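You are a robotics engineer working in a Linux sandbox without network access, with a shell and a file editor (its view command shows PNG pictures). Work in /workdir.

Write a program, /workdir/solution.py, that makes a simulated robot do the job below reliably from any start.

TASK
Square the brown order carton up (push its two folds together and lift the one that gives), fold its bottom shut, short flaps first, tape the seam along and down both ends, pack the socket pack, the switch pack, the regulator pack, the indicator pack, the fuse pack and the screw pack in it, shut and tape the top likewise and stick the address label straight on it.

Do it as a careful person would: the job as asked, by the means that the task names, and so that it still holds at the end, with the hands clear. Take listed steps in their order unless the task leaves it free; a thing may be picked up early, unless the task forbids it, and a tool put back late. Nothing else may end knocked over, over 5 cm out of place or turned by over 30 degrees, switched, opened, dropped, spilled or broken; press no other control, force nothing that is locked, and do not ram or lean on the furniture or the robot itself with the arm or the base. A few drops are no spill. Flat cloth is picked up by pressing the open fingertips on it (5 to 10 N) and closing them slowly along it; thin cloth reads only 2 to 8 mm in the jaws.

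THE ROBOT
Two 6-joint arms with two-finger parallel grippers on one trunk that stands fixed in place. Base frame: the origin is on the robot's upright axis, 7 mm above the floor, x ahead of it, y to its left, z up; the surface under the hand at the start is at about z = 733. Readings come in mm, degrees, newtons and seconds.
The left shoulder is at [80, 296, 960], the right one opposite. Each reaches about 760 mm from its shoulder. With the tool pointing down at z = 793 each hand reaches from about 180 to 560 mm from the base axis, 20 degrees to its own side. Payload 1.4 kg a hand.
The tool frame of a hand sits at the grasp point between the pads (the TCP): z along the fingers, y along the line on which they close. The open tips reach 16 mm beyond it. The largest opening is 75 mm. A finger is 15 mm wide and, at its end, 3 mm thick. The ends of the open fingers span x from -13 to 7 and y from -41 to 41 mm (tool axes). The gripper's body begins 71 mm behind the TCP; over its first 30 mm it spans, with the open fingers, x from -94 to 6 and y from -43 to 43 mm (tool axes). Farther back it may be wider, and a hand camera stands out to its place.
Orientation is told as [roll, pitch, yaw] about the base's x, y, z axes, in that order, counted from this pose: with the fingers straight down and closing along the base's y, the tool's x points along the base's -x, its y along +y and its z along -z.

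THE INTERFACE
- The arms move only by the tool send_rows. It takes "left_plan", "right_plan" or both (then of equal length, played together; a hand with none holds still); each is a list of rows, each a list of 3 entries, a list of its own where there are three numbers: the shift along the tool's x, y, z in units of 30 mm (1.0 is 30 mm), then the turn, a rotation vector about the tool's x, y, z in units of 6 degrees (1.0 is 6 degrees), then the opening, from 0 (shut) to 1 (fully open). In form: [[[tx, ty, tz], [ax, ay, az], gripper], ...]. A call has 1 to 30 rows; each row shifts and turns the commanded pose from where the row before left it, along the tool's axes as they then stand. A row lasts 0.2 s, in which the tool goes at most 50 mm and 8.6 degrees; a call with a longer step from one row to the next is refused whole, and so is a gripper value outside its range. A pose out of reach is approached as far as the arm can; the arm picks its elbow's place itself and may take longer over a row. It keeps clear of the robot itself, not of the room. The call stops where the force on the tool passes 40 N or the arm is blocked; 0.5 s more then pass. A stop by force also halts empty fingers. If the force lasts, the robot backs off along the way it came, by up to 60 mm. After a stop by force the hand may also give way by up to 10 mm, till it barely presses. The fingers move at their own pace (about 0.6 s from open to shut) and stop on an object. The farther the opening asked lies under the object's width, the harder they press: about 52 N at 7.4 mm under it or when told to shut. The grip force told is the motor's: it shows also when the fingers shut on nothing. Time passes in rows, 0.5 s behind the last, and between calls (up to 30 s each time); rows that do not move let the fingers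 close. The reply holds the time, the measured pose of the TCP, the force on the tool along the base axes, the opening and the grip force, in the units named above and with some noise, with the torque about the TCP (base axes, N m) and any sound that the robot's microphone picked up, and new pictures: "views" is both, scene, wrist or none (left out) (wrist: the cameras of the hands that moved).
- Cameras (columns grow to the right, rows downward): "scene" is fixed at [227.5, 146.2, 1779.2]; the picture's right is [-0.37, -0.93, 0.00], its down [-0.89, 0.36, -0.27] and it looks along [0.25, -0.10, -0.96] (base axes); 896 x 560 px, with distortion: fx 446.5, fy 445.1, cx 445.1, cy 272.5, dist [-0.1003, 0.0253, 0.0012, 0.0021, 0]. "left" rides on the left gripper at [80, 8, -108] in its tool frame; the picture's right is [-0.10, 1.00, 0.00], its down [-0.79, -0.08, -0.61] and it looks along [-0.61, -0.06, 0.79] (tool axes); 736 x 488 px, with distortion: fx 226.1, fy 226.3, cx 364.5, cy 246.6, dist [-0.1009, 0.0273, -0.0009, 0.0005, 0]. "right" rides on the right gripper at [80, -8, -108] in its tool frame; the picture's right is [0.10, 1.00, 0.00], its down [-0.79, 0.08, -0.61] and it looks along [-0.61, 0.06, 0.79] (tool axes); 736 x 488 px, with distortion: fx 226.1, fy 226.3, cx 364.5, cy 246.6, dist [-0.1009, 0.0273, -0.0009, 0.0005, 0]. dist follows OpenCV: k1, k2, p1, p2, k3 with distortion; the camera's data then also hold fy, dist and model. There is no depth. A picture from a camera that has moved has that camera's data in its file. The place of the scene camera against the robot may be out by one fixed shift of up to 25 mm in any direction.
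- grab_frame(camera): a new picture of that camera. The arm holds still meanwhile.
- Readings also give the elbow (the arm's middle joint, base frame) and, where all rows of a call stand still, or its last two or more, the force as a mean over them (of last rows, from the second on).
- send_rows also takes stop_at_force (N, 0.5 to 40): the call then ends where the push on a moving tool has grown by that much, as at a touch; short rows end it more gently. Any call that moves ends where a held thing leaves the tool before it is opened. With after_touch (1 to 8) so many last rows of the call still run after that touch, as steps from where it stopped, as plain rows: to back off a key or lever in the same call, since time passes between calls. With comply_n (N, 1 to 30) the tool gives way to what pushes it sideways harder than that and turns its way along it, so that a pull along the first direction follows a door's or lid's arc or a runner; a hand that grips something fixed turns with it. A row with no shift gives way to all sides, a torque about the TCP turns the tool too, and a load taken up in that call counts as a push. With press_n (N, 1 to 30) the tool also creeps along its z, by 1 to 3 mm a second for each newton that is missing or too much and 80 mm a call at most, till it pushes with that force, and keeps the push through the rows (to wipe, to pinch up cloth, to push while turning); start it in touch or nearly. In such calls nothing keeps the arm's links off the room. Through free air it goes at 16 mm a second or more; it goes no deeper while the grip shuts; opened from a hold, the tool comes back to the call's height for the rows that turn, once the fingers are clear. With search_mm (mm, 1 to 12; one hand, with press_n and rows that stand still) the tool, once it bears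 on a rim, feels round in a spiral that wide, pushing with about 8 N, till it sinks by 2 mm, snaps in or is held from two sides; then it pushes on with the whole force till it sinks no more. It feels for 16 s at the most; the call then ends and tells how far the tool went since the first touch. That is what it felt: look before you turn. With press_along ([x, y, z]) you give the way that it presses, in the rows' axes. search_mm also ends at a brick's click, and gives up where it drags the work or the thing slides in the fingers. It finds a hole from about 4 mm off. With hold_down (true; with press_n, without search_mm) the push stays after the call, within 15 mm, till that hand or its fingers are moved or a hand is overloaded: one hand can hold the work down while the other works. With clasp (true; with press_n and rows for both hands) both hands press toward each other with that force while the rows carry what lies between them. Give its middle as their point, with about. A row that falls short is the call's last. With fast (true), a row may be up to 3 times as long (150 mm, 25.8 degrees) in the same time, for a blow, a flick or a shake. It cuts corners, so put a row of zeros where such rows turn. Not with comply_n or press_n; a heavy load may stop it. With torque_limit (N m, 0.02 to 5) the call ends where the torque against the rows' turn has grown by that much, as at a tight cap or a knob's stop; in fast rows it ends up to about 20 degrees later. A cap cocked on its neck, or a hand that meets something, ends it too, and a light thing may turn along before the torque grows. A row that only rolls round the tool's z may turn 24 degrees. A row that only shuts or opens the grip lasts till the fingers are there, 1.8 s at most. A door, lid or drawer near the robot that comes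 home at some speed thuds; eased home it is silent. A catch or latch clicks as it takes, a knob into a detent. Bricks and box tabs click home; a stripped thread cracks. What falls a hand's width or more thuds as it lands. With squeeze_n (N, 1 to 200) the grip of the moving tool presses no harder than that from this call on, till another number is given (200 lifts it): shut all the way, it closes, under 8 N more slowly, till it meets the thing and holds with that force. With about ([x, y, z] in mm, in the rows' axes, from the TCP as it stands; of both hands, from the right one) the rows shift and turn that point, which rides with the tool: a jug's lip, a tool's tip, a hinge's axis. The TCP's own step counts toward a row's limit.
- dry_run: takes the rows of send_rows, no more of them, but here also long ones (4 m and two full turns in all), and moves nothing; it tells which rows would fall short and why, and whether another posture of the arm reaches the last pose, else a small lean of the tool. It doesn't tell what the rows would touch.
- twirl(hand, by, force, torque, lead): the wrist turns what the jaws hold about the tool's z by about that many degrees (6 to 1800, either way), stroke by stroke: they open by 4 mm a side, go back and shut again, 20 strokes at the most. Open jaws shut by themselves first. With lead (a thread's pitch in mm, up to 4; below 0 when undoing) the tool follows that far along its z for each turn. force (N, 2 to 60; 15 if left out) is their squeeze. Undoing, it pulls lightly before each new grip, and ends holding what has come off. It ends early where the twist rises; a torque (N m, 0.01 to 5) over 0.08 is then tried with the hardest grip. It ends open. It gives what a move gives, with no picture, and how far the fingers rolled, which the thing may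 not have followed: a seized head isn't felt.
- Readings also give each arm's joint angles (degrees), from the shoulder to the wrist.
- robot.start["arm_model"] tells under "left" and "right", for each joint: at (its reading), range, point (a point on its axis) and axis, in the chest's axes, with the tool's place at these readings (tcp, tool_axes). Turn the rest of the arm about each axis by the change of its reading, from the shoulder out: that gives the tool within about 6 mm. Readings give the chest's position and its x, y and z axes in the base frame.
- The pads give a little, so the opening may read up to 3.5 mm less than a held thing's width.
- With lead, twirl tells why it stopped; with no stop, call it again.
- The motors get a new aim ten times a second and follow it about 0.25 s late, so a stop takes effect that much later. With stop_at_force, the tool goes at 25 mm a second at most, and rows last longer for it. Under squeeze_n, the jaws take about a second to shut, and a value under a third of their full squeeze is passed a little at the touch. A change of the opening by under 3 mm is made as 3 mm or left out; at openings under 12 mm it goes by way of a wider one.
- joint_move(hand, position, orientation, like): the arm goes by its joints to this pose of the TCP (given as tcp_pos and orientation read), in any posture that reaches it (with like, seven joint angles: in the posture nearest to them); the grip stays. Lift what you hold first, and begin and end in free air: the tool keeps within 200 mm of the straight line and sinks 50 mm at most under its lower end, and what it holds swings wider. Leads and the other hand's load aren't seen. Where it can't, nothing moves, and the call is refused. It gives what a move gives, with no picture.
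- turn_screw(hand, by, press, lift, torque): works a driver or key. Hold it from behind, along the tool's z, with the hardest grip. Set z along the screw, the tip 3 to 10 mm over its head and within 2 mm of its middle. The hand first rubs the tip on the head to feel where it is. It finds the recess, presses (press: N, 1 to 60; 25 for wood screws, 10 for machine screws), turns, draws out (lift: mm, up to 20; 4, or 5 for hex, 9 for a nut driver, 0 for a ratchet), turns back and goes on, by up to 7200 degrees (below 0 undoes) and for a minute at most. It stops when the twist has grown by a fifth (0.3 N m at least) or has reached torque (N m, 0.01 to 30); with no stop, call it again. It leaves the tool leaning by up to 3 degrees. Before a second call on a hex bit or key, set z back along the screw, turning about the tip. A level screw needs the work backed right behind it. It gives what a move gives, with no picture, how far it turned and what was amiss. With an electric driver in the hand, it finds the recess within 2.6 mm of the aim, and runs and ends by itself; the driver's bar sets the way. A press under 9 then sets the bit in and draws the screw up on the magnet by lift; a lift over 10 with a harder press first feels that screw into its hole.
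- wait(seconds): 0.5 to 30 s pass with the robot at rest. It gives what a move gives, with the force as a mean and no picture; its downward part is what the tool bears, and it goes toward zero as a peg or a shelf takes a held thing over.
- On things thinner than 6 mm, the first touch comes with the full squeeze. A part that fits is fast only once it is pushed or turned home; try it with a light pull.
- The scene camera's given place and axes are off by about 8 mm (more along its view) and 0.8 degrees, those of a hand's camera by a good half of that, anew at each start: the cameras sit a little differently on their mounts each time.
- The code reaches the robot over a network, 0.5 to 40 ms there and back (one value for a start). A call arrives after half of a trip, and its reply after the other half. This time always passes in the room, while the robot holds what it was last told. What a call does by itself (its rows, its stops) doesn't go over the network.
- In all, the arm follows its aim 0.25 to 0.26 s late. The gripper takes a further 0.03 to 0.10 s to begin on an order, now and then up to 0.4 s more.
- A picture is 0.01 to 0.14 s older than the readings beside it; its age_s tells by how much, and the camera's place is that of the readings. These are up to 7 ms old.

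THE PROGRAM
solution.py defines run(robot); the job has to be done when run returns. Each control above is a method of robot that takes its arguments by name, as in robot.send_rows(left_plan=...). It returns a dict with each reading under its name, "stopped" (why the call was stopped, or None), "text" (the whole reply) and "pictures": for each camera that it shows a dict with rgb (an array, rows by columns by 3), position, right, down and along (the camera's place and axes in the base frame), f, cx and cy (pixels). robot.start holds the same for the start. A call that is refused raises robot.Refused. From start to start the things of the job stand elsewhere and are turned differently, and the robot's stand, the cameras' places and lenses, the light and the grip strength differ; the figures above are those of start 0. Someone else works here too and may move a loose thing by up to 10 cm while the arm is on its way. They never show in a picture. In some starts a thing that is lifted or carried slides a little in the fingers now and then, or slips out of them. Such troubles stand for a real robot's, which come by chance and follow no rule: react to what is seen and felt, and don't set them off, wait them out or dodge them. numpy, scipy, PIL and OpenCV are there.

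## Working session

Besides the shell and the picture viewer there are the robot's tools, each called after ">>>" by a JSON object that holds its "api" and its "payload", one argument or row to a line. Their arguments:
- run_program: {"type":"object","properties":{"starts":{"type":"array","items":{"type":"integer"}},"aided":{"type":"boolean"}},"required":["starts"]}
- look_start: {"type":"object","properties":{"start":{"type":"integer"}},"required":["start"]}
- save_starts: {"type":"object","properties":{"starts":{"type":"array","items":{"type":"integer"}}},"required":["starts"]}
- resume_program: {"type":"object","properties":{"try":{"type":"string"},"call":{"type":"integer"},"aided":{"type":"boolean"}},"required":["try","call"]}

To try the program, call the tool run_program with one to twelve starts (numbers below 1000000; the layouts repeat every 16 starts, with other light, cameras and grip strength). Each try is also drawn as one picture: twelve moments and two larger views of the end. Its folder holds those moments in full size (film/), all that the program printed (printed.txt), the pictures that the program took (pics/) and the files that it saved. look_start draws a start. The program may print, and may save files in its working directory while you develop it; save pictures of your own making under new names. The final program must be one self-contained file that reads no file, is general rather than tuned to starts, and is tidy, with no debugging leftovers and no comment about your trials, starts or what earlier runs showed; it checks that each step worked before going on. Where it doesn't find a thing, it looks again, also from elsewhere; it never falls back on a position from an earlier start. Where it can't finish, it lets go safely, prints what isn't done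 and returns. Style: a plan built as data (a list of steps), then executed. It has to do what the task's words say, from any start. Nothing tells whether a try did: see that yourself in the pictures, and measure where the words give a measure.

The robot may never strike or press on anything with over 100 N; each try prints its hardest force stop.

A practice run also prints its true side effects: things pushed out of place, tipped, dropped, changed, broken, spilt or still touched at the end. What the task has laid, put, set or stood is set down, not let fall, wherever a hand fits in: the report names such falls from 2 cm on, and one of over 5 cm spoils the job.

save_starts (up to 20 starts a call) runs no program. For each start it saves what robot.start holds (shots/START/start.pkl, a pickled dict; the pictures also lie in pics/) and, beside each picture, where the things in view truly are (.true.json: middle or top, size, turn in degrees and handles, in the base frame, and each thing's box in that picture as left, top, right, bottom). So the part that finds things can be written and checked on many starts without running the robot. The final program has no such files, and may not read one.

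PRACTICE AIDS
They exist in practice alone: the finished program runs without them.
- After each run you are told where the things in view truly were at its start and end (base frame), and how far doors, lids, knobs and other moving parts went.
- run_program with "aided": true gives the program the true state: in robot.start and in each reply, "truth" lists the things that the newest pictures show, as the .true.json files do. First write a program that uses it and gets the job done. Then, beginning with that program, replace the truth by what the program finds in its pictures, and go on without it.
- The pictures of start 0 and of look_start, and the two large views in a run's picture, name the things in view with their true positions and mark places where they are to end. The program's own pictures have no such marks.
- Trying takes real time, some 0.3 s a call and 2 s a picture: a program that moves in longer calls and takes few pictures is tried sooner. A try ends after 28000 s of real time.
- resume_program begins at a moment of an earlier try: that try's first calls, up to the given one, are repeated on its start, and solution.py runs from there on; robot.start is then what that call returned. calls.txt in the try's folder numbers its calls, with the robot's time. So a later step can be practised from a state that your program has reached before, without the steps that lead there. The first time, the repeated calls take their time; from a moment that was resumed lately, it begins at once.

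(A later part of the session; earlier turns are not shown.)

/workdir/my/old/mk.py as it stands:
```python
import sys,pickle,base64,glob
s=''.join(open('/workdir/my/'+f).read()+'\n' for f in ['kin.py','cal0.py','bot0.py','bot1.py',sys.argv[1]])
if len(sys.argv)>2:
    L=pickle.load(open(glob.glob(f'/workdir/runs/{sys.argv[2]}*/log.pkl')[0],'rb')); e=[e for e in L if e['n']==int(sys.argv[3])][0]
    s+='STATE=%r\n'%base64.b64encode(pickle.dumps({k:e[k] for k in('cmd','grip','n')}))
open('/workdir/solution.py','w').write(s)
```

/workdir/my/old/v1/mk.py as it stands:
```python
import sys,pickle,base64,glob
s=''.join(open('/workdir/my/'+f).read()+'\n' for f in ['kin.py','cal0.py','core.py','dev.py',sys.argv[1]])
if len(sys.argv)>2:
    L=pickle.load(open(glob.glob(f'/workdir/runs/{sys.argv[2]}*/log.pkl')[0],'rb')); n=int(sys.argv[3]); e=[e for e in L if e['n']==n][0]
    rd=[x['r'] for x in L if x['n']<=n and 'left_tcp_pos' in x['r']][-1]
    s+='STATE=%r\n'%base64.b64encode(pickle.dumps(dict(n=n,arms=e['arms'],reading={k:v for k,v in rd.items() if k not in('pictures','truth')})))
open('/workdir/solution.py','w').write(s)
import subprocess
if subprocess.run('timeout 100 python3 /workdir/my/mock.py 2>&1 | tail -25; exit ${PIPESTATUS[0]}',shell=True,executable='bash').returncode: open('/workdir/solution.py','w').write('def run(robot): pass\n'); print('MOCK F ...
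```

```bash
cd /workdir && ls my my/old | head -100 && wc -l src/*.py && diff -r src my/old/src117 | head -200
```

```text
my:
a1.py
a2.py
all16.png
board.png
cal0.py
cam.py
dev.py
dn.sh
dr.py
e1.py
e2.py
ed.py
endm.py
eq.py
fs.py
fz.sh
in1.py
in2.py
kin.py
last.sh
lay.py
lf.py
m.png
m10.pkl
m2.pkl
m2.png
m5.pkl
ma.sh
mk.py
mo.sh
mock.py
mockx.py
mockx0.py
mont.py
o10.txt
o2.txt
o5.txt
off.py
old
ortho16.png
pc1.py
pc2.py
pc3.py
pk.py
pp.py
rep.py
rl.py
s1.py
s10.py
s11.py
s12.py
s2.py
s3.py
s4.py
s5.py
s6.py
s7.py
s8.py
s9.py
st.py
sum.sh
sv1.py
sv2.py
sv3.py
sv4.py
sv5.py
sv6.py
t1.py
t2.py
t4.py
t5.py
t6.py
t7.py
t8.py
t9.py
tp.py
tr.sh
trims.pkl
v1.py
v2.py
x1.py
x2.py
x3.py
x4.py
x5.py
x6.py
x7.py
x_cross.py
x_low.py
x_stage.py

my/old:
bot0.py
bot1.py
e1.py
e2.py
e3.py
e4.py
final091.py
   211 src/a_kin.py
   274 src/b_arm.py
   309 src/c_see.py
   307 src/d_world.py
   201 src/e_job.py
   452 src/f_things.py
   435 src/g_carton.py
   190 src/h_plan.py
  2379 total
diff -r src/b_arm.py my/old/src117/b_arm.py
243,244c243,244
<     def straight(self, speed, turn, **routes):
<         """Paths in straight legs through each hand's ways; the hands keep in step."""
---
>     def move(self, speed=30, turn=6, **routes):
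>         """Straight legs through each hand's ways; the hands keep in step."""
252,255c252
<         return paths
< 
<     def move(self, speed=30, turn=6, **routes):
<         self.play(self.straight(speed, turn, **routes))
---
>         self.play(paths)
diff -r src/e_job.py my/old/src117/e_job.py
12d11
< GUN_PACE = 28, 4.5
90,114d88
<     def crossing(self, hand, path):
<         """The numbers of those ways of a path at which the tape gun hangs low over the feeder."""
<         world, arm = self.world, self.arm[hand]
<         if world.gun.holder is not arm:
<             return []
<         gap, cargoes = gaps([world.feeder.corners()]), np.array([arm.balls(way)[ARM_BALLS:] for way in path])
<         low = (gap(cargoes[..., :3]) < cargoes[..., 3]) & (cargoes[..., 2] < world.level + 230)
<         return list(np.flatnonzero(low.any(1)))
< 
<     def convey(self, hand, path):
<         """Plays a path. The tape gun may sag in the jaws, so it crosses the feeder in short stages;
<         if its nose is held back there, it eases off and crosses higher."""
<         arm, over, done = self.arm[hand], self.crossing(hand, path), 0
<         for stop in over[1::2]:
<             self.play({hand: path[done:stop]})
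<             done, nose = stop, arm.cargo[-1, :3]
<             lags = [norm((way.p + way.R @ nose - arm.point(nose))[:2]) for way in path[:stop]]
<             trace('nose', stop, round(lags[-1]))  #DEV
<             if lags[-1] > 30:
<                 print("The tape gun touched the label feeder.")
<                 back, beyond = max(0, np.argmin(lags) - 1), min(over[-1] + 1, len(path) - 1)
<                 high = [arm.posture(arm.joints(way) - (0, 20, 0, 0, 0, 0)) for way in path[back:beyond + 1]]
<                 return self.swing(*GUN_PACE, **{hand: [path[back], *high, *path[beyond:]]})
<         return self.play({hand: path[done:]})
< 
121c95
<             pace = GUN_PACE if arm.load[0] > 2 else (38, 6.8)
---
>             pace = (28, 4.5) if arm.load[0] > 2 else (38, 6.8)
124,126c98,99
<         both = len(paths) == 2 and not any(itertools.starmap(self.crossing, paths.items()))
<         if both and all(apart(*(self.arm[hand].balls(path[min(i, len(path) - 1)]) for hand, path in paths.items())) > 40
<                         for i in range(max(map(len, paths.values())))):
---
>         if len(paths) == 2 and all(apart(*(self.arm[hand].balls(path[min(i, len(path) - 1)]) for hand, path in paths.items())) > 40
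>                                    for i in range(max(map(len, paths.values())))):
130c103
<                 self.convey(hand, path)
---
>                 self.play({hand: path})
diff -r src/f_things.py my/old/src117/f_things.py
107c107
<             return job.convey(hand, job.straight(22, 4.5, **{hand: [ways[0], ways[-1], goal]})[hand])
---
>             return job.move(22, 4.5, **{hand: [ways[0], ways[-1], goal]})
```

```bash
cd /workdir && cat my/ma.sh && cat my/mk.py
```

```text
#!/bin/bash
# mock on all layouts, two at once
cd /workdir/my; python3 mk.py tries=3 "$@" || exit 1
export OMP_NUM_THREADS=1 N=60
timeout 560 python3 mock.py 0 1 2 3 4 5 6 7 > /tmp/ma0.txt 2>&1 & timeout 560 python3 mock.py 8 9 10 11 12 13 14 15 > /tmp/ma1.txt 2>&1; wait
cat /tmp/ma0.txt /tmp/ma1.txt | grep -vE "slot|park |draw |l20|l5-c|l6-c|l8-c|l9-c|r4-c|r5-c|took|down |stage|route right -[1-5] |== end" | tr '\n' ' ' | sed 's/--- layout/\n/g; s/  */ /g' | cut -c1-${W:-330}
"""mk.py [last=N] [tries=N] [from=run_start:step,...] [extra=file] [mock=layouts] | final"""
import sys,pickle,base64,glob,subprocess
A=dict(a.split('=') if '=' in a else (a,1) for a in sys.argv[1:])
s=''.join(open(f).read() for f in sorted(glob.glob('/workdir/src/*.py')))
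if 'final' in A:
    s=''.join(l for l in s.splitlines(True) if not l.rstrip().endswith('#DEV')); compile(s,'s','exec'); open('/workdir/solution.py','w').write(s); sys.exit()
s+=open('/workdir/my/dev.py').read()+'LAST=%s\n'%A.get('last',99)
if 'tries' in A: s+='TRIES=%s\n'%A['tries']
if 'first' in A: s+='FIRST=%s\n'%A['first']
if 'extra' in A: s+=open('/workdir/my/'+A['extra']).read()
for k in A['from'].split(',') if 'from' in A else []:
    r,i=k.split(':'); st=[x for x in pickle.load(open(f'/workdir/runs/{r}/log.pkl','rb'))['states'] if x['next']==int(i)][0]
    s+='STATES.append(%r)\n'%base64.b64encode(pickle.dumps(st)); print('resume',r,'call',st['n'])
compile(s,'s','exec'); open('/workdir/solution.py','w').write(s)
if 'mock' in A: subprocess.run('OMP_NUM_THREADS=1 timeout 500 python3 /workdir/my/mock.py '+A['mock'].replace(',',' '),shell=True)
```

```bash
cd /workdir && time bash my/ma.sh; cp my/old/final117.py solution.py
```

```text
 0 
 1 
 2 
 3 
 4 
 5 9 !route right 0 (0, 3, 9, 1) [16, 16] [186 -196 1138] 
 6 
 7 15 !near r6-carton -14 
 8 23 !route left -3 (0, 2, 4, 1) [16, 16] [191 189 1141] 
 9 
 10 15 !route left 0 (0, 2, 12, 1) [14, 16] [186 219 1126] 
 11 9 !route left -2 (0, 3, 4, 1) [14, 16] [214 180 1139] 
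 12 
 13 9 !route right 0 (0, 6, 4, 1) [16, 16] [311 -48 905] 
 14 
 15 13 !near r18-label feeder 1 14 !near r18-label feeder 1 14 !route right 0 (0, 2, 4, 1) [1, 16] [200 -168 1135] 
real	3m27.308s
user	6m40.524s
sys	0m0.193s
```

```bash
cd /workdir && cat src/e_job.py && sed -n 60,135p src/f_things.py
```

```text
# ---------------------------------------------------------------- getting about and looking

HOME = (-10, 0, 90, 60, 90, 0)
VIAS = [HOME, (-30, 10, 90, 10, 60, 0), (15, -10, 80, 50, 90, 0)]
# Postures that show the table from many sides, so that the arms' own errors come out.
SURVEY = [(12, 14, 147, -34, 43, 58), (52, -16, 136, 17, 110, 49), (4, 30, 101, -8, 24, 91), (4, 36, 91, 79, 55, 77),
          (-23, 27, 110, 73, 64, 33), (21, 30, 83, 39, 51, 13), (-19, 40, 78, 67, 26, -78), (-34, -12, 142, -5, 22, -67),
          (-23, 9, 137, -21, 48, -63), (23, 30, 87, 55, 52, -107), (44, -15, 137, 49, 116, -108)]
OVERVIEW = [(20, -8, 112, 60, 128, -96), (40, 9, 70, 79, 119, -101), (1, 14, 50, 78, 118, -79)]
GUN_PACE = 28, 4.5


class Job(Rig):
    """The robot together with what it knows of the room."""

    def __init__(self, robot):
        super().__init__(robot)
        self.world = World(self.arm)
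        self.station = self.gun_home = None

    def other(self, hand):
        return self.right if hand == "left" else self.left

    def scene(self, *without):
        return Scene([BODY, self.world.tabletop(0, 900, -1700, 50, -60, 0), *self.world.solids(*without)])

    def ease(self, hand, ways, scene, skip=TIP_BALLS):
        """How well some poses suit the arm: the least of its room and of twice its joints' slack."""
        arm = self.arm[hand]
        ease = 2 * min(map(arm.slack, ways))
        return ease - 100 if ease < 0 else min(ease, *(scene.room(arm.balls(way)[skip:ARM_BALLS]) for way in ways))

    def easiest(self, hand, make, options, *without, enough=16):
        """Of the options for a function that makes ways, the first that suits well, or else the best."""
        scene = self.scene(*without)
        ease, ways = first_good(((self.ease(hand, ways, scene), ways) for ways in itertools.starmap(make, options)), enough)
        if ease < 8 or VERBOSE: print('  !ease', hand, round(ease))  #DEV
        return ways

    def easiest_pair(self, make, shared, options, *without, enough=16):
        """The same for both hands, which also have to agree on one of the shared options."""
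        scene = self.scene(*without)

        def pair(choice):
            eases, ways = zip(*(first_good(((self.ease(hand, ways, scene), ways) for option in options
                                            for ways in [make(hand, choice, *option)]), enough) for hand in HANDS))
            return min(eases), dict(zip(HANDS, ways))

        ease, ways = first_good(map(pair, shared), enough)
        if ease < 8 or VERBOSE: print('  !ease', round(ease), [(w[0].point, round(-57 * math.asin(w[0].R[2, 2]))) for w in ways.values()])  #DEV
        return ways

    def route(self, hand, goal, others):
        """The shortest chain of joint moves that keeps clear of the room and of the other arm's balls."""
        arm, scene = self.arm[hand], self.scene()
        ends = [arm.goal.but(force=NOTHING), goal]
        vias = [end.but(up * EZ - back * end.R[:, 2]) for end in ends for up, back in ((35, 0), (70, 0), (150, 0), (40, 80))]
        vias += [arm.posture(arm.joints(end) - (0, lift, 0, 0, 0, 0)) for end in ends for lift in (9, 20, 45)]
        nodes = ends + [via.but(grip=goal.grip) for via in vias + list(map(arm.posture, VIAS)) if arm.slack(via) > 1]
        joints = list(map(arm.joints, nodes))

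        def rooms(way):
            grip = goal.grip if norm(way.p - arm.goal.p) > 70 else None
            spheres = arm.balls(way.but(grip=grip))
            return vec(*scene.rooms(spheres), apart(spheres, others) - 15, arm.leeway(arm.joints(way), grip) + 8)

        tight = [(end.p, np.minimum(rooms(end), 16) - 4) for end in ends]

        def needed(way):
            return np.minimum(22, np.min([had + .12 * norm(way.p - p) for p, had in tight], 0))

        @lru_cache(None)
        def spare(i, j):
            ways = map(arm.posture, np.linspace(joints[i], joints[j], 3 + int(length(i, j) / 3)))
            return min((rooms(way) - needed(way)).min() for way in ways)

        def length(i, j):
            return norm((joints[i] - joints[j]) * (1, 1, 1, .6, .5, .4))

        chains = [(0, *between, 1) for count in range(3) for between in itertools.permutations(range(2, len(nodes)), count)]
        chains.sort(key=lambda stops: sum(map(length, stops, stops[1:])) + 5 * len(stops))
        best = first_good(((min(map(spare, stops, stops[1:])), stops) for stops in chains), 0)
        if best[0] < 0 or tight[1][1].min() < 1: print('  !route', hand, round(best[0]), best[1], [round(t[1].min()) + 4 for t in tight], goal.point)  #DEV
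        if best[0] < -25:
            raise Trouble(f"the {hand} hand has no free way")
        return [nodes[i] for i in best[1][1:]]

    def crossing(self, hand, path):
        """The numbers of those ways of a path at which the tape gun hangs low over the feeder."""
        world, arm = self.world, self.arm[hand]
        if world.gun.holder is not arm:
            return []
        gap, cargoes = gaps([world.feeder.corners()]), np.array([arm.balls(way)[ARM_BALLS:] for way in path])
        low = (gap(cargoes[..., :3]) < cargoes[..., 3]) & (cargoes[..., 2] < world.level + 230)
        return list(np.flatnonzero(low.any(1)))

    def convey(self, hand, path):
        """Plays a path. The tape gun may sag in the jaws, so it crosses the feeder in short stages;
        if its nose is held back there, it eases off and crosses higher."""
        arm, over, done = self.arm[hand], self.crossing(hand, path), 0
        for stop in over[1::2]:
            self.play({hand: path[done:stop]})
            done, nose = stop, arm.cargo[-1, :3]
            lags = [norm((way.p + way.R @ nose - arm.point(nose))[:2]) for way in path[:stop]]
            trace('nose', stop, round(lags[-1]))  #DEV
            if lags[-1] > 30:
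                print("The tape gun touched the label feeder.")
                back, beyond = max(0, np.argmin(lags) - 1), min(over[-1] + 1, len(path) - 1)
                high = [arm.posture(arm.joints(way) - (0, 20, 0, 0, 0, 0)) for way in path[back:beyond + 1]]
                return self.swing(*GUN_PACE, **{hand: [path[back], *high, *path[beyond:]]})
        return self.play({hand: path[done:]})

    def travel(self, **goals):
        """Through free air; both hands go at once where they cannot meet."""
        where = {hand: arm.balls(arm.goal) for hand, arm in self.arm.items()}
        paths = {}
        for hand in sorted(goals, key=lambda hand: -apart(self.arm[hand].balls(goals[hand]), where[self.other(hand).hand])):
            arm = self.arm[hand]
            pace = GUN_PACE if arm.load[0] > 2 else (38, 6.8)
            paths[hand] = arm.swing(self.route(hand, goals[hand], where[self.other(hand).hand]), *pace)
            where[hand] = arm.balls(goals[hand])
        both = len(paths) == 2 and not any(itertools.starmap(self.crossing, paths.items()))
        if both and all(apart(*(self.arm[hand].balls(path[min(i, len(path) - 1)]) for hand, path in paths.items())) > 40
                        for i in range(max(map(len, paths.values())))):
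            self.play(paths)
        else:
            for hand, path in paths.items():
                self.convey(hand, path)
        for hand in goals:
            if norm(self.arm[hand].point() - self.arm[hand].goal.point) > 18:
                raise Trouble(f"the {hand} hand is held up")

    def go_home(self, *hands):
        self.travel(**{hand: self.arm[hand].posture(HOME) for hand in hands})

    def shoot(self, *hands):
        pictures = self.pictures(hands)
        return [View(pictures[hand], self.arm[hand], self.other(hand)) for hand in hands]

    def views(self, *hands):
        return self.world.balance(self.shoot(*hands))

    def gaze(self, hand, target):
        """A pose from which the hand's camera looks down on the target."""
        line = (target - shoulder(hand)) * (1, 1, 0)
        radius = np.clip(norm(line) - 310, 150, 280)
        eye = shoulder(hand) * (1, 1, 0) + unit(line) * radius + (self.world.level + 390) * EZ
        return Way(eye, aim(bearing(line), min(76, bearing((norm(line) - radius, eye[2] - target[2])) + 16)), CAMERA, 75)

    def behold(self, thing):
        """Views of a thing from both empty hands."""
        hands = [hand for hand, arm in self.arm.items() if not arm.load[0]]
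        self.travel(**{hand: self.gaze(hand, thing.corners().mean(0)) for hand in hands})
        return self.views(*hands)

    def overview(self):
        views, hands = [], [hand for hand, arm in self.arm.items() if not arm.load[0]]
        for q in OVERVIEW:
            self.travel(**{hand: self.arm[hand].posture(q, 75) for hand in hands})
            views += self.views(*hands)
        return views

    def find(self, thing, views=None):
        """Finds a thing in these views, or from over it, or else from all round."""
        if not any(self.world.find(thing, look()) for look in
                   [lambda: views] * bool(views) + [partial(self.behold, thing), self.overview]):
            raise Trouble(f"the {thing.name} is nowhere to be seen")

    def approach(self, thing, **goals):
        """Goes to poses beside a thing and makes sure that the thing is still there; gives the views from there."""
        before = thing.x.copy()
        self.travel(**goals)
        views = self.views(*goals)
        if self.world.find(thing, views, False):
            return views
        self.find(thing)
        if abs(thing.x - before)[:3].max() > 15:
            raise Trouble(f"the {thing.name} lies elsewhere now")
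        self.travel(**goals)
        return self.views(*goals)


def survey(job):
    views = []
    job.swing(**{hand: arm.posture(HOME, 75) for hand, arm in job.arm.items()})
    for q in SURVEY + OVERVIEW:
        job.swing(**{hand: arm.posture(q) for hand, arm in job.arm.items()})
        views += job.shoot(*HANDS)
    job.world.survey(views)
    job.station = choose_station(job.world)
    for arm in job.arm.values():
        arm.rest()


def choose_station(world):
    """Where the carton is worked on: between the arms, well on the table and clear of the feeder."""
    edge = world.corner[:2] @ cs(world.corner[2]) / cs(world.corner[2])[0]
    x = np.clip(edge + 110, 425, 460)
    return vec(x, max(10, *(y + 305 - max(0, far - x - 100) for far, y, _ in world.feeder.corners())), 0)
        print('  !landed', arm.point() - way.point)  #DEV
        job.move(14, **{hand: hover(way)})
        way = straddle(job, hand, thing, grasp)
    job.jaws(hand, 0, 6, squeeze_n=squeeze)
    miss = arm.point() - way.point  #DEV
    if not holds(arm, grasp.grip):
        raise Trouble(f"the jaws closed to {arm.width:.0f} mm on the {thing.name}")
    thing.holder, thing.grasp, thing.source, thing.x = arm, squared(grasp), thing.x, np.zeros(3)
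    reseat(thing)
    job.move(14, **{hand: hover(way).but(grip=0)})
    print('   took', thing.name, 'miss', miss, 'width', arm.width, terr(thing, now()))  #DEV
    check_hold(thing)


def check_hold(thing):
    if not holds(thing.holder, thing.grasp.grip):
        raise Trouble(f"the {thing.name} has slipped")


def gauge_seat(job, thing, views, least=0):
    """Measures how the thing sits between the jaws."""
    before = thing.x.copy()
    fit = refine(thing, views, job.world.things, (14, 8, 4, 3), vec(6, 6, 5))
    note(job.world, thing, before, fit)  #DEV
    if fit < .15:
        thing.x = before
    reseat(thing)
    if fit < least or (abs(thing.x) > (10, 10, 7.5)).any():
        raise Trouble(f"the {thing.name} has slid in the jaws")


def release(job, thing, play):
    """Opens the jaws by so much."""
    arm = thing.holder
    check_hold(thing)
    part_with(thing)
    job.jaws(arm.hand, 0, 1)
    job.jaws(arm.hand, min(75, thing.grasp.grip + play), squeeze_n=200)


def carry(job, hand, goal):
    """Low and level, so that what may slip has not far to fall; or else by any free way."""
    arm, other, scene = job.arm[hand], job.other(hand), job.scene()
    for up in (0, 30, 45):
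        ways = [arm.goal.toward(goal, t).but(up * EZ) for t in np.linspace(0, 1, 21)]
        if all(arm.slack(way) > 1 and min(scene.room(spheres), apart(spheres, other.balls(other.goal)) - 20) > 15
               for way in ways for spheres in [arm.balls(way)]):
            return job.convey(hand, job.straight(22, 4.5, **{hand: [ways[0], ways[-1], goal]})[hand])
    return job.travel(**{hand: goal})


def put(job, thing, x):
    """Sets a thing down; if it hangs askew and keeps the hand up, a loose grip lets it settle."""
    hand, way = thing.holder.hand, thing.seat().but(grip=0).on(*job.world.pose(x))
    carry(job, hand, hover(way).but(grip=0))
    job.move(12, **{hand: [way.but(30 * EZ), way.but(4 * EZ), way.but(EZ), way.but(-2 * EZ)]})
    print('   down', job.arm[hand].point() - way.point, terr(thing, now()))  #DEV
    if job.arm[hand].point()[2] - way.point[2] > 12:
        job.jaws(hand, 0, 10, squeeze_n=6)
        print('  !settled', job.arm[hand].point() - way.point, job.arm[hand].width, terr(thing, now()))  #DEV
    if norm(job.arm[hand].point() - way.point) > 45:
        raise Trouble(f"the {thing.name} does not come down")
    release(job, thing, 20)
    job.move(20, **{hand: hover(way).but(grip=None)})


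def berths(job, hand, thing, turns, room):
    """Free places for the thing within the hand's reach: first those with that much room around them."""
    world = job.world
    gap, inside = gaps([*work_zone(job), *world.solids(thing)]), gaps(world.brinks())
    outline = np.vstack([np.linspace(solid[0], np.roll(solid[0], 1, 0), 4).reshape(-1, 3) for _, solid in thing.build()])
    places = []
    for azimuth, turn in itertools.product(SIDE[hand] * np.arange(-24, 80, 3), turns):
        middles, axes = shoulder(hand) + np.arange(220, 530, 12)[:, None] * heading(azimuth), rot(EZ, azimuth + turn)
        free = np.minimum(gap(middles[:, None] + outline @ axes.T).min(1), inside(middles + axes @ thing.weight[1]) - 25)
        places += [(-min(had, room), -k, abs(azimuth), *middle[:2], azimuth + turn)
```

```bash
cd /workdir && python3 my/mk.py final && cp solution.py my/old/final126.py && cp -r src my/old/src126 && grep -nE "DEV|trace|VERBOSE|truth|pickle|open\(" solution.py; python3 -m pyflakes solution.py 2>/dev/null; wc -l solution.py; diff my/old/final117.py solution.py | wc -l; ls runs | sed 's/.*start//' | sort -n | uniq | tail -30 | tr '\n' ' '
```

```text
2343 solution.py
59
215 216 217 218 219 220 221 222 223 224 225 226 240 241 242 243 244 245 246 247 248 249 251 255 260 261 263 265 268 271 
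```

>>> {"api": "run_program", "payload": {
  "starts": [273,274,276,277,279,281,282,283,284,285,286,287]
}}

```text
start 273: the program ran to its end; ended at 1044 s after 489 calls; force stops 0; side effects: none; picture: runs/126_start273/film.png
truly, at the start (base frame, mm): brown order carton middle [482.0, 87.0, 745.0], turned -107.0 degrees; socket pack middle [334.0, 183.0, 765.0], turned -130.0 degrees; brown order carton inside top [437.0, 101.0, 822.0], turned -107.0 degrees; switch pack middle [494.0, 296.0, 765.0], turned -165.0 degrees; regulator pack middle [672.0, 69.0, 764.0], turned 118.0 degrees; indicator pack middle [610.0, 266.0, 757.0], turned -176.0 degrees; fuse pack middle [698.0, 334.0, 759.0], turned 173.0 degrees; screw pack middle [688.0, -26.0, 758.0], turned -125.0 degrees; address label middle [605.0, -518.0, 818.0], turned -98.0 degrees; brown order carton left bottom flap middle [408.0, 146.0, 751.0], turned to 0.0 degrees (shut 90.0, open 0.0); brown order carton front bottom flap middle [394.0, 114.0, 745.0], turned to 0.0 degrees (shut 90.0, open 0.0); brown order carton back bottom flap middle [350.0, -29.0, 754.0], turned to 0.0 degrees (shut 90.0, open 0.0); brown order carton back wall middle [438.0, -56.0, 754.0], turned to 178.0 degrees (shut 90.0, open 0.0); brown order carton left wall middle [492.0, 121.0, 751.0], turned to 2.0 degrees (shut 90.0, open 0.0); brown order carton back top flap middle [525.0, -83.0, 754.0], turned to 0.0 degrees (shut 90.0, open 0.0); brown order carton left top flap middle [576.0, 95.0, 751.0], turned to 0.0 degrees (shut 90.0, open 0.0)
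truly, at the end (base frame, mm): brown order carton middle [415.0, -75.0, 872.0], turned -32.0 degrees; socket pack middle [532.0, 449.0, 765.0], turned 108.0 degrees; brown order carton inside top [455.0, -10.0, 919.0], turned -32.0 degrees; switch pack middle [530.0, 570.0, 765.0], turned 119.0 degrees; regulator pack middle [389.0, 510.0, 764.0], turned 123.0 degrees; indicator pack middle [582.0, 299.0, 757.0], turned -94.0 degrees; fuse pack middle [450.0, 425.0, 759.0], turned -162.0 degrees; screw pack middle [370.0, 416.0, 758.0], turned -69.0 degrees; address label middle [605.0, -518.0, 818.0], turned -98.0 degrees
truly, parts that move: brown order carton left bottom flap turns from 90 (shut) to 0 (open) degrees: 0 at the start, 0 to 153.4 on the way, 93.3 at the end; brown order carton front bottom flap turns from 90 (shut) to 0 (open) degrees: 0 at the start, 0 to 90.4 on the way, 90.3 at the end; brown order carton back bottom flap turns from 90 (shut) to 0 (open) degrees: 0 at the start, 0 to 90.4 on the way, 90.3 at the end; brown order carton back wall turns from 90 (shut) to 0 (open) degrees: 178 at the start, 45 to 178 on the way, 92.6 at the end; brown order carton left wall turns from 90 (shut) to 0 (open) degrees: 2 at the start, 2 to 135 on the way, 87.4 at the end; brown order carton back top flap turns from 90 (shut) to 0 (open) degrees: 0 at the start, 0 to 0.6 on the way, 0.6 at the end; brown order carton left top flap turns from 90 (shut) to 0 (open) degrees: 0 at the start, 0 to 0 on the way, -0 at the end; brown order carton front top flap turns from 90 (shut) to 0 (open) degrees: 0 at the start, 0 to 1.1 on the way, 0.7 at the end
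tape the bottom seam: stopped in row 3 (right hand): the held thing left the tool; the commanded pose is now the measured one
tape the bottom seam: stopped in row 27 (right hand): the held thing left the tool; the commanded pose is now the measured one
tape the bottom seam: the tape gun is nowhere to be seen
tape the bottom seam: the tape gun is nowhere to be seen
tape the bottom seam: the tape gun is nowhere to be seen
tape the bottom seam: the tape gun is nowhere to be seen
Not done: tape the bottom seam; set the carton straight; tip the carton on its side; stand the carton on its bottom; pack the socket pack; pack the switch pack; pack the regulator pack; pack the indicator pack; pack the fuse pack; pack the screw pack; set the carton for the top flaps; fold the short top flaps; turn the carton for the top seam; fold the long top flaps; tape the top seam; set the carton for the label; put the tape gun back; lay the address label on; press the label down; take the hands away

start 274: the program ran to its end; ended at 1391 s after 596 calls; force stops 0; side effects: none; picture: runs/126_start274/film.png
truly, at the start (base frame, mm): brown order carton middle [424.0, 123.0, 752.0], turned -97.0 degrees; socket pack middle [487.0, 476.0, 772.0], turned 13.0 degrees; brown order carton inside top [378.0, 129.0, 828.0], turned -97.0 degrees; switch pack middle [324.0, 330.0, 772.0], turned -52.0 degrees; regulator pack middle [586.0, 477.0, 771.0], turned 158.0 degrees; indicator pack middle [660.0, 334.0, 764.0], turned 102.0 degrees; fuse pack middle [452.0, 341.0, 766.0], turned -84.0 degrees; screw pack middle [613.0, 162.0, 765.0], turned -1.0 degrees; address label middle [439.0, -387.0, 825.0], turned -97.0 degrees; brown order carton back bottom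 flap middle [316.0, -15.0, 761.0], turned to 0.0 degrees (shut 90.0, open 0.0); brown order carton back wall middle [407.0, -26.0, 761.0], turned to 178.0 degrees (shut 90.0, open 0.0); brown order carton front bottom flap middle [334.0, 134.0, 752.0], turned to 0.0 degrees (shut 90.0, open 0.0); brown order carton left bottom flap middle [342.0, 168.0, 758.0], turned to 0.0 degrees (shut 90.0, open 0.0); brown order carton back top flap middle [497.0, -37.0, 761.0], turned to 0.0 degrees (shut 90.0, open 0.0); red tape gun middle [386.0, -230.0, 779.0], turned -7.0 degrees; brown order carton left wall middle [429.0, 158.0, 758.0], turned to 2.0 degrees (shut 90.0, open 0.0)
truly, at the end (base frame, mm): brown order carton middle [506.0, 11.0, 805.0], turned -90.0 degrees; indicator pack middle [392.0, -54.0, 771.0], turned 0.0 degrees; address label middle [456.0, 13.0, 860.0], turned 1.0 degrees; label feeder middle [464.0, -390.0, 787.0], turned -97.0 degrees; red tape gun middle [384.0, -227.0, 779.0], turned -7.0 degrees; brown order carton left top flap middle [431.0, 81.0, 853.0], turned to 91.0 degrees (shut 90.0, open 0.0); brown order carton left wall middle [429.0, 119.0, 805.0], turned to 87.4 degrees (shut 90.0, open 0.0); brown order carton right top flap middle [428.0, -66.0, 852.0], turned to 92.9 degrees (shut 90.0, open 0.0); brown order carton right wall middle [430.0, -104.0, 805.0], turned to 87.4 degrees (shut 90.0, open 0.0); brown order carton front top flap middle [468.0, 11.0, 858.0], turned to 90.3 degrees (shut 90.0, open 0.0); brown order carton back top flap middle [391.0, 4.0, 858.0], turned to 90.3 degrees (shut 90.0, open 0.0); brown order carton back wall middle [353.0, 4.0, 805.0], turned to 92.6 degrees (shut 90.0, open 0.0)
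truly, parts that move: brown order carton back bottom flap turns from 90 (shut) to 0 (open) degrees: 0 at the start, 0 to 90.4 on the way, 90 at the end; brown order carton back wall turns from 90 (shut) to 0 (open) degrees: 178 at the start, 45 to 178 on the way, 92.6 at the end; brown order carton front bottom flap turns from 90 (shut) to 0 (open) degrees: 0 at the start, 0 to 90.4 on the way, 90 at the end; brown order carton left bottom flap turns from 90 (shut) to 0 (open) degrees: 0 at the start, 0 to 151.6 on the way, 89.7 at the end; brown order carton back top flap turns from 90 (shut) to 0 (open) degrees: 0 at the start, 0 to 90.4 on the way, 90.3 at the end; brown order carton left wall turns from 90 (shut) to 0 (open) degrees: 2 at the start, 2 to 135 on the way, 87.4 at the end; brown order carton left top flap turns from 90 (shut) to 0 (open) degrees: 0 at the start, -1.5 to 150.2 on the way, 91 at the end; brown order carton front top flap turns from 90 (shut) to 0 (open) degrees: 0 at the start, 0 to 90.3 on the way, 90.3 at the end

start 276: the program ran to its end; ended at 1371 s after 587 calls; force stops 0; side effects: none; picture: runs/126_start276/film.png
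truly, at the start (base frame, mm): socket pack middle [414.0, 599.0, 770.0], turned -114.0 degrees; brown order carton inside top [517.0, 253.0, 827.0], turned -163.0 degrees; switch pack middle [410.0, 461.0, 770.0], turned -144.0 degrees; regulator pack middle [407.0, 361.0, 769.0], turned -30.0 degrees; indicator pack middle [584.0, 444.0, 762.0], turned -123.0 degrees; fuse pack middle [288.0, 394.0, 764.0], turned 74.0 degrees; screw pack middle [615.0, 565.0, 763.0], turned 155.0 degrees; address label middle [543.0, -353.0, 823.0], turned -100.0 degrees; brown order carton right top flap middle [378.0, 71.0, 753.0], turned to -0.0 degrees (shut 90.0, open 0.0); brown order carton back top flap middle [412.0, 78.0, 759.0], turned to 0.0 degrees (shut 90.0, open 0.0); brown order carton right wall middle [353.0, 155.0, 753.0], turned to 2.0 degrees (shut 90.0, open 0.0); brown order carton back wall middle [386.0, 165.0, 759.0], turned to 178.0 degrees (shut 90.0, open 0.0); brown order carton back bottom flap middle [360.0, 253.0, 759.0], turned to 0.0 degrees (shut 90.0, open 0.0); brown order carton right bottom flap middle [328.0, 239.0, 753.0], turned to -0.0 degrees (shut 90.0, open 0.0); brown order carton front bottom flap middle [504.0, 295.0, 750.0], turned to 0.0 degrees (shut 90.0, open 0.0); brown order carton left bottom flap middle [539.0, 302.0, 756.0], turned to 0.0 degrees (shut 90.0, open 0.0)
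truly, at the end (base frame, mm): brown order carton middle [490.0, 74.0, 803.0], turned -98.0 degrees; address label middle [440.0, 84.0, 858.0], turned -8.0 degrees; brown order carton left top flap middle [426.0, 154.0, 852.0], turned to 90.8 degrees (shut 90.0, open 0.0); brown order carton left wall middle [429.0, 192.0, 803.0], turned to 87.4 degrees (shut 90.0, open 0.0); label feeder middle [569.0, -358.0, 786.0], turned -100.0 degrees; brown order carton back top flap middle [375.0, 83.0, 856.0], turned to 90.2 degrees (shut 90.0, open 0.0); brown order carton front top flap middle [452.0, 79.0, 856.0], turned to 90.2 degrees (shut 90.0, open 0.0); brown order carton back wall middle [337.0, 89.0, 803.0], turned to 92.6 degrees (shut 90.0, open 0.0); red tape gun middle [517.0, -143.0, 777.0], turned 4.0 degrees; brown order carton right top flap middle [402.0, 9.0, 852.0], turned to 90.1 degrees (shut 90.0, open 0.0); brown order carton right wall middle [398.0, -29.0, 803.0], turned to 87.4 degrees (shut 90.0, open 0.0)
truly, parts that move: brown order carton right top flap turns from 90 (shut) to 0 (open) degrees: -0 at the start, -0 to 148.5 on the way, 90.1 at the end; brown order carton back top flap turns from 90 (shut) to 0 (open) degrees: 0 at the start, 0 to 90.4 on the way, 90.2 at the end; brown order carton right wall turns from 90 (shut) to 0 (open) degrees: 2 at the start, 2 to 90.9 on the way, 87.4 at the end; brown order carton back wall turns from 90 (shut) to 0 (open) degrees: 178 at the start, 45 to 178 on the way, 92.6 at the end; brown order carton back bottom flap turns from 90 (shut) to 0 (open) degrees: 0 at the start, 0 to 90.4 on the way, 90 at the end; brown order carton right bottom flap turns from 90 (shut) to 0 (open) degrees: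 -0 at the start, -0 to 150.4 on the way, 89.7 at the end; brown order carton front bottom flap turns from 90 (shut) to 0 (open) degrees: 0 at the start, 0 to 90.4 on the way, 90 at the end; brown order carton left bottom flap turns from 90 (shut) to 0 (open) degrees: 0 at the start, 0 to 151.5 on the way, 89.7 at the end

start 277: the program ran to its end; ended at 1408 s after 612 calls; force stops 0; side effects: none; picture: runs/126_start277/film.png
truly, at the start (base frame, mm): brown order carton middle [426.0, 162.0, 750.0], turned -88.0 degrees; socket pack middle [473.0, 557.0, 770.0], turned 34.0 degrees; brown order carton inside top [379.0, 161.0, 826.0], turned -88.0 degrees; switch pack middle [337.0, 404.0, 770.0], turned -160.0 degrees; regulator pack middle [625.0, 460.0, 769.0], turned 81.0 degrees; indicator pack middle [448.0, 366.0, 762.0], turned -151.0 degrees; fuse pack middle [607.0, 355.0, 764.0], turned 84.0 degrees; screw pack middle [641.0, 280.0, 763.0], turned 57.0 degrees; address label middle [515.0, -336.0, 823.0], turned -105.0 degrees; brown order carton back bottom flap middle [339.0, 10.0, 759.0], turned to 0.0 degrees (shut 90.0, open 0.0); brown order carton front bottom flap middle [335.0, 160.0, 750.0], turned to 0.0 degrees (shut 90.0, open 0.0); brown order carton back wall middle [430.0, 13.0, 759.0], turned to 178.0 degrees (shut 90.0, open 0.0); brown order carton left bottom flap middle [338.0, 195.0, 756.0], turned to 0.0 degrees (shut 90.0, open 0.0); brown order carton left wall middle [425.0, 198.0, 756.0], turned to 2.0 degrees (shut 90.0, open 0.0); brown order carton left top flap middle [513.0, 200.0, 756.0], turned to 0.0 degrees (shut 90.0, open 0.0); brown order carton back top flap middle [522.0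, 15.0, 759.0], turned to 0.0 degrees (shut 90.0, open 0.0)
truly, at the end (base frame, mm): brown order carton middle [506.0, 53.0, 803.0], turned -88.0 degrees; address label middle [455.0, 56.0, 858.0], turned 2.0 degrees; brown order carton left top flap middle [429.0, 121.0, 852.0], turned to 90.0 degrees (shut 90.0, open 0.0); label feeder middle [540.0, -343.0, 785.0], turned -105.0 degrees; brown order carton left wall middle [426.0, 159.0, 803.0], turned to 87.4 degrees (shut 90.0, open 0.0); brown order carton front top flap middle [468.0, 52.0, 856.0], turned to 90.2 degrees (shut 90.0, open 0.0); brown order carton back top flap middle [391.0, 43.0, 856.0], turned to 90.2 degrees (shut 90.0, open 0.0); brown order carton right wall middle [432.0, -64.0, 803.0], turned to 87.4 degrees (shut 90.0, open 0.0); brown order carton back wall middle [352.0, 42.0, 803.0], turned to 92.6 degrees (shut 90.0, open 0.0); brown order carton right top flap middle [430.0, -26.0, 850.0], turned to 92.5 degrees (shut 90.0, open 0.0); red tape gun middle [594.0, -126.0, 777.0], turned 15.0 degrees
truly, parts that move: brown order carton back bottom flap turns from 90 (shut) to 0 (open) degrees: 0 at the start, 0 to 90.4 on the way, 90 at the end; brown order carton front bottom flap turns from 90 (shut) to 0 (open) degrees: 0 at the start, 0 to 90.4 on the way, 90 at the end; brown order carton back wall turns from 90 (shut) to 0 (open) degrees: 178 at the start, 45 to 178 on the way, 92.6 at the end; brown order carton left bottom flap turns from 90 (shut) to 0 (open) degrees: 0 at the start, 0 to 154.5 on the way, 89.7 at the end; brown order carton left wall turns from 90 (shut) to 0 (open) degrees: 2 at the start, 2 to 135 on the way, 87.4 at the end; brown order carton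 left top flap turns from 90 (shut) to 0 (open) degrees: 0 at the start, -1.5 to 148.1 on the way, 90 at the end; brown order carton back top flap turns from 90 (shut) to 0 (open) degrees: 0 at the start, 0 to 90.4 on the way, 90.2 at the end; brown order carton front top flap turns from 90 (shut) to 0 (open) degrees: 0 at the start, 0 to 90.4 on the way, 90.2 at the end

start 279: the program ran to its end; ended at 1384 s after 581 calls; force stops 0; side effects: none; picture: runs/126_start279/film.png
truly, at the start (base frame, mm): brown order carton middle [314.0, 146.0, 734.0], turned -55.0 degrees; socket pack middle [158.0, 512.0, 754.0], turned -73.0 degrees; brown order carton inside top [276.0, 119.0, 811.0], turned -55.0 degrees; switch pack middle [406.0, 405.0, 754.0], turned -135.0 degrees; regulator pack middle [310.0, 585.0, 753.0], turned 178.0 degrees; indicator pack middle [225.0, 329.0, 746.0], turned -134.0 degrees; fuse pack middle [532.0, 191.0, 748.0], turned 92.0 degrees; screw pack middle [502.0, 482.0, 747.0], turned 4.0 degrees; address label middle [589.0, -313.0, 808.0], turned -112.0 degrees; brown order carton back bottom flap middle [327.0, -29.0, 743.0], turned to 0.0 degrees (shut 90.0, open 0.0); brown order carton front bottom flap middle [240.0, 93.0, 734.0], turned to 0.0 degrees (shut 90.0, open 0.0); brown order carton left top flap middle [365.0, 225.0, 741.0], turned to 0.0 degrees (shut 90.0, open 0.0); brown order carton back wall middle [401.0, 24.0, 743.0], turned to 178.0 degrees (shut 90.0, open 0.0); brown order carton left bottom flap middle [222.0, 124.0, 741.0], turned to 0.0 degrees (shut 90.0, open 0.0); brown order carton front top flap middle [388.0, 199.0, 734.0], turned to 0.0 degrees (shut 90.0, open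 0.0); brown order carton left wall middle [294.0, 175.0, 741.0], turned to 2.0 degrees (shut 90.0, open 0.0)
truly, at the end (base frame, mm): brown order carton middle [486.0, 112.0, 787.0], turned -97.0 degrees; address label middle [432.0, 118.0, 843.0], turned -6.0 degrees; brown order carton left top flap middle [419.0, 190.0, 836.0], turned to 91.3 degrees (shut 90.0, open 0.0); brown order carton left wall middle [422.0, 228.0, 787.0], turned to 87.4 degrees (shut 90.0, open 0.0); brown order carton back top flap middle [370.0, 119.0, 840.0], turned to 90.2 degrees (shut 90.0, open 0.0); brown order carton front top flap middle [448.0, 116.0, 840.0], turned to 90.1 degrees (shut 90.0, open 0.0); label feeder middle [613.0, -323.0, 770.0], turned -112.0 degrees; brown order carton back wall middle [332.0, 123.0, 787.0], turned to 92.6 degrees (shut 90.0, open 0.0); brown order carton right top flap middle [399.0, 44.0, 835.0], turned to 92.5 degrees (shut 90.0, open 0.0); red tape gun middle [490.0, -119.0, 761.0], turned 6.0 degrees; carton leaflet middle [727.0, 180.0, 865.0], turned -82.0 degrees; brown order carton right wall middle [396.0, 6.0, 787.0], turned to 87.4 degrees (shut 90.0, open 0.0)
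truly, parts that move: brown order carton back bottom flap turns from 90 (shut) to 0 (open) degrees: 0 at the start, 0 to 90.4 on the way, 90 at the end; brown order carton front bottom flap turns from 90 (shut) to 0 (open) degrees: 0 at the start, 0 to 90.4 on the way, 90 at the end; brown order carton left top flap turns from 90 (shut) to 0 (open) degrees: 0 at the start, -1.5 to 150.8 on the way, 91.3 at the end; brown order carton back wall turns from 90 (shut) to 0 (open) degrees: 178 at the start, 45 to 178 on the way, 92.6 at the end; brown order carton left bottom flap turns from 90 (shut) to 0 (open) degrees: 0 at the start, 0 to 150.3 on the way, 89.7 at the end; brown order carton front top flap turns from 90 (shut) to 0 (open) degrees: 0 at the start, 0 to 90.4 on the way, 90.1 at the end; brown order carton left wall turns from 90 (shut) to 0 (open) degrees: 2 at the start, 2 to 135 on the way, 87.4 at the end; brown order carton back top flap turns from 90 (shut) to 0 (open) degrees: 0 at the start, 0 to 90.4 on the way, 90.2 at the end

start 281: the program ran to its end; ended at 1432 s after 644 calls; force stops 0; side effects: none; picture: runs/126_start281/film.png
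truly, at the start (base frame, mm): brown order carton middle [393.0, 2.0, 735.0], turned -93.0 degrees; socket pack middle [305.0, 208.0, 755.0], turned -88.0 degrees; brown order carton inside top [346.0, 5.0, 811.0], turned -93.0 degrees; switch pack middle [317.0, 401.0, 755.0], turned 124.0 degrees; regulator pack middle [598.0, 79.0, 754.0], turned 57.0 degrees; indicator pack middle [490.0, 281.0, 747.0], turned 145.0 degrees; fuse pack middle [420.0, 174.0, 749.0], turned -61.0 degrees; screw pack middle [608.0, 161.0, 748.0], turned -24.0 degrees; address label middle [438.0, -506.0, 808.0], turned -93.0 degrees; brown order carton back bottom flap middle [293.0, -142.0, 744.0], turned to 0.0 degrees (shut 90.0, open 0.0); brown order carton back wall middle [384.0, -148.0, 744.0], turned to 178.0 degrees (shut 90.0, open 0.0); brown order carton front bottom flap middle [302.0, 7.0, 735.0], turned to 0.0 degrees (shut 90.0, open 0.0); brown order carton left bottom flap middle [308.0, 42.0, 741.0], turned to 0.0 degrees (shut 90.0, open 0.0); brown order carton left wall middle [395.0, 37.0, 741.0], turned to 2.0 degrees (shut 90.0, open 0.0); brown order carton back top flap middle [475.0, -153.0, 744.0], turned to 0.0 degrees (shut 90.0, open 0.0); brown order carton front top flap middle [484.0, -3.0, 735.0], turned to 0.0 degrees (shut 90.0, open 0.0)
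truly, at the end (base frame, mm): brown order carton middle [489.0, -4.0, 788.0], turned -97.0 degrees; address label middle [441.0, 0.0, 843.0], turned -6.0 degrees; red tape gun middle [377.0, -350.0, 762.0], turned -3.0 degrees; label feeder middle [464.0, -508.0, 770.0], turned -93.0 degrees; brown order carton left top flap middle [423.0, 75.0, 836.0], turned to 91.3 degrees (shut 90.0, open 0.0); brown order carton left wall middle [426.0, 113.0, 788.0], turned to 87.4 degrees (shut 90.0, open 0.0); brown order carton right top flap middle [403.0, -71.0, 835.0], turned to 92.6 degrees (shut 90.0, open 0.0); brown order carton right wall middle [400.0, -110.0, 788.0], turned to 87.4 degrees (shut 90.0, open 0.0); brown order carton back top flap middle [374.0, 3.0, 841.0], turned to 90.2 degrees (shut 90.0, open 0.0); brown order carton front top flap middle [451.0, 0.0, 841.0], turned to 90.1 degrees (shut 90.0, open 0.0); brown order carton back wall middle [336.0, 7.0, 788.0], turned to 92.6 degrees (shut 90.0, open 0.0)
truly, parts that move: brown order carton back bottom flap turns from 90 (shut) to 0 (open) degrees: 0 at the start, 0 to 90.4 on the way, 90 at the end; brown order carton back wall turns from 90 (shut) to 0 (open) degrees: 178 at the start, 45 to 178 on the way, 92.6 at the end; brown order carton front bottom flap turns from 90 (shut) to 0 (open) degrees: 0 at the start, 0 to 90.4 on the way, 90 at the end; brown order carton left bottom flap turns from 90 (shut) to 0 (open) degrees: 0 at the start, 0 to 150.3 on the way, 89.7 at the end; brown order carton left wall turns from 90 (shut) to 0 (open) degrees: 2 at the start, 2 to 135 on the way, 87.4 at the end; brown order carton back top flap turns from 90 (shut) to 0 (open) degrees: 0 at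 the start, 0 to 90.4 on the way, 90.2 at the end; brown order carton front top flap turns from 90 (shut) to 0 (open) degrees: 0 at the start, 0 to 90.4 on the way, 90.1 at the end; brown order carton left top flap turns from 90 (shut) to 0 (open) degrees: 0 at the start, 0 to 150.6 on the way, 91.3 at the end
move the packs aside: the jaws closed to 0 mm on the socket pack

start 282: the program ran to its end; ended at 810 s after 356 calls; force stops 0; side effects: none; picture: runs/126_start282/film.png
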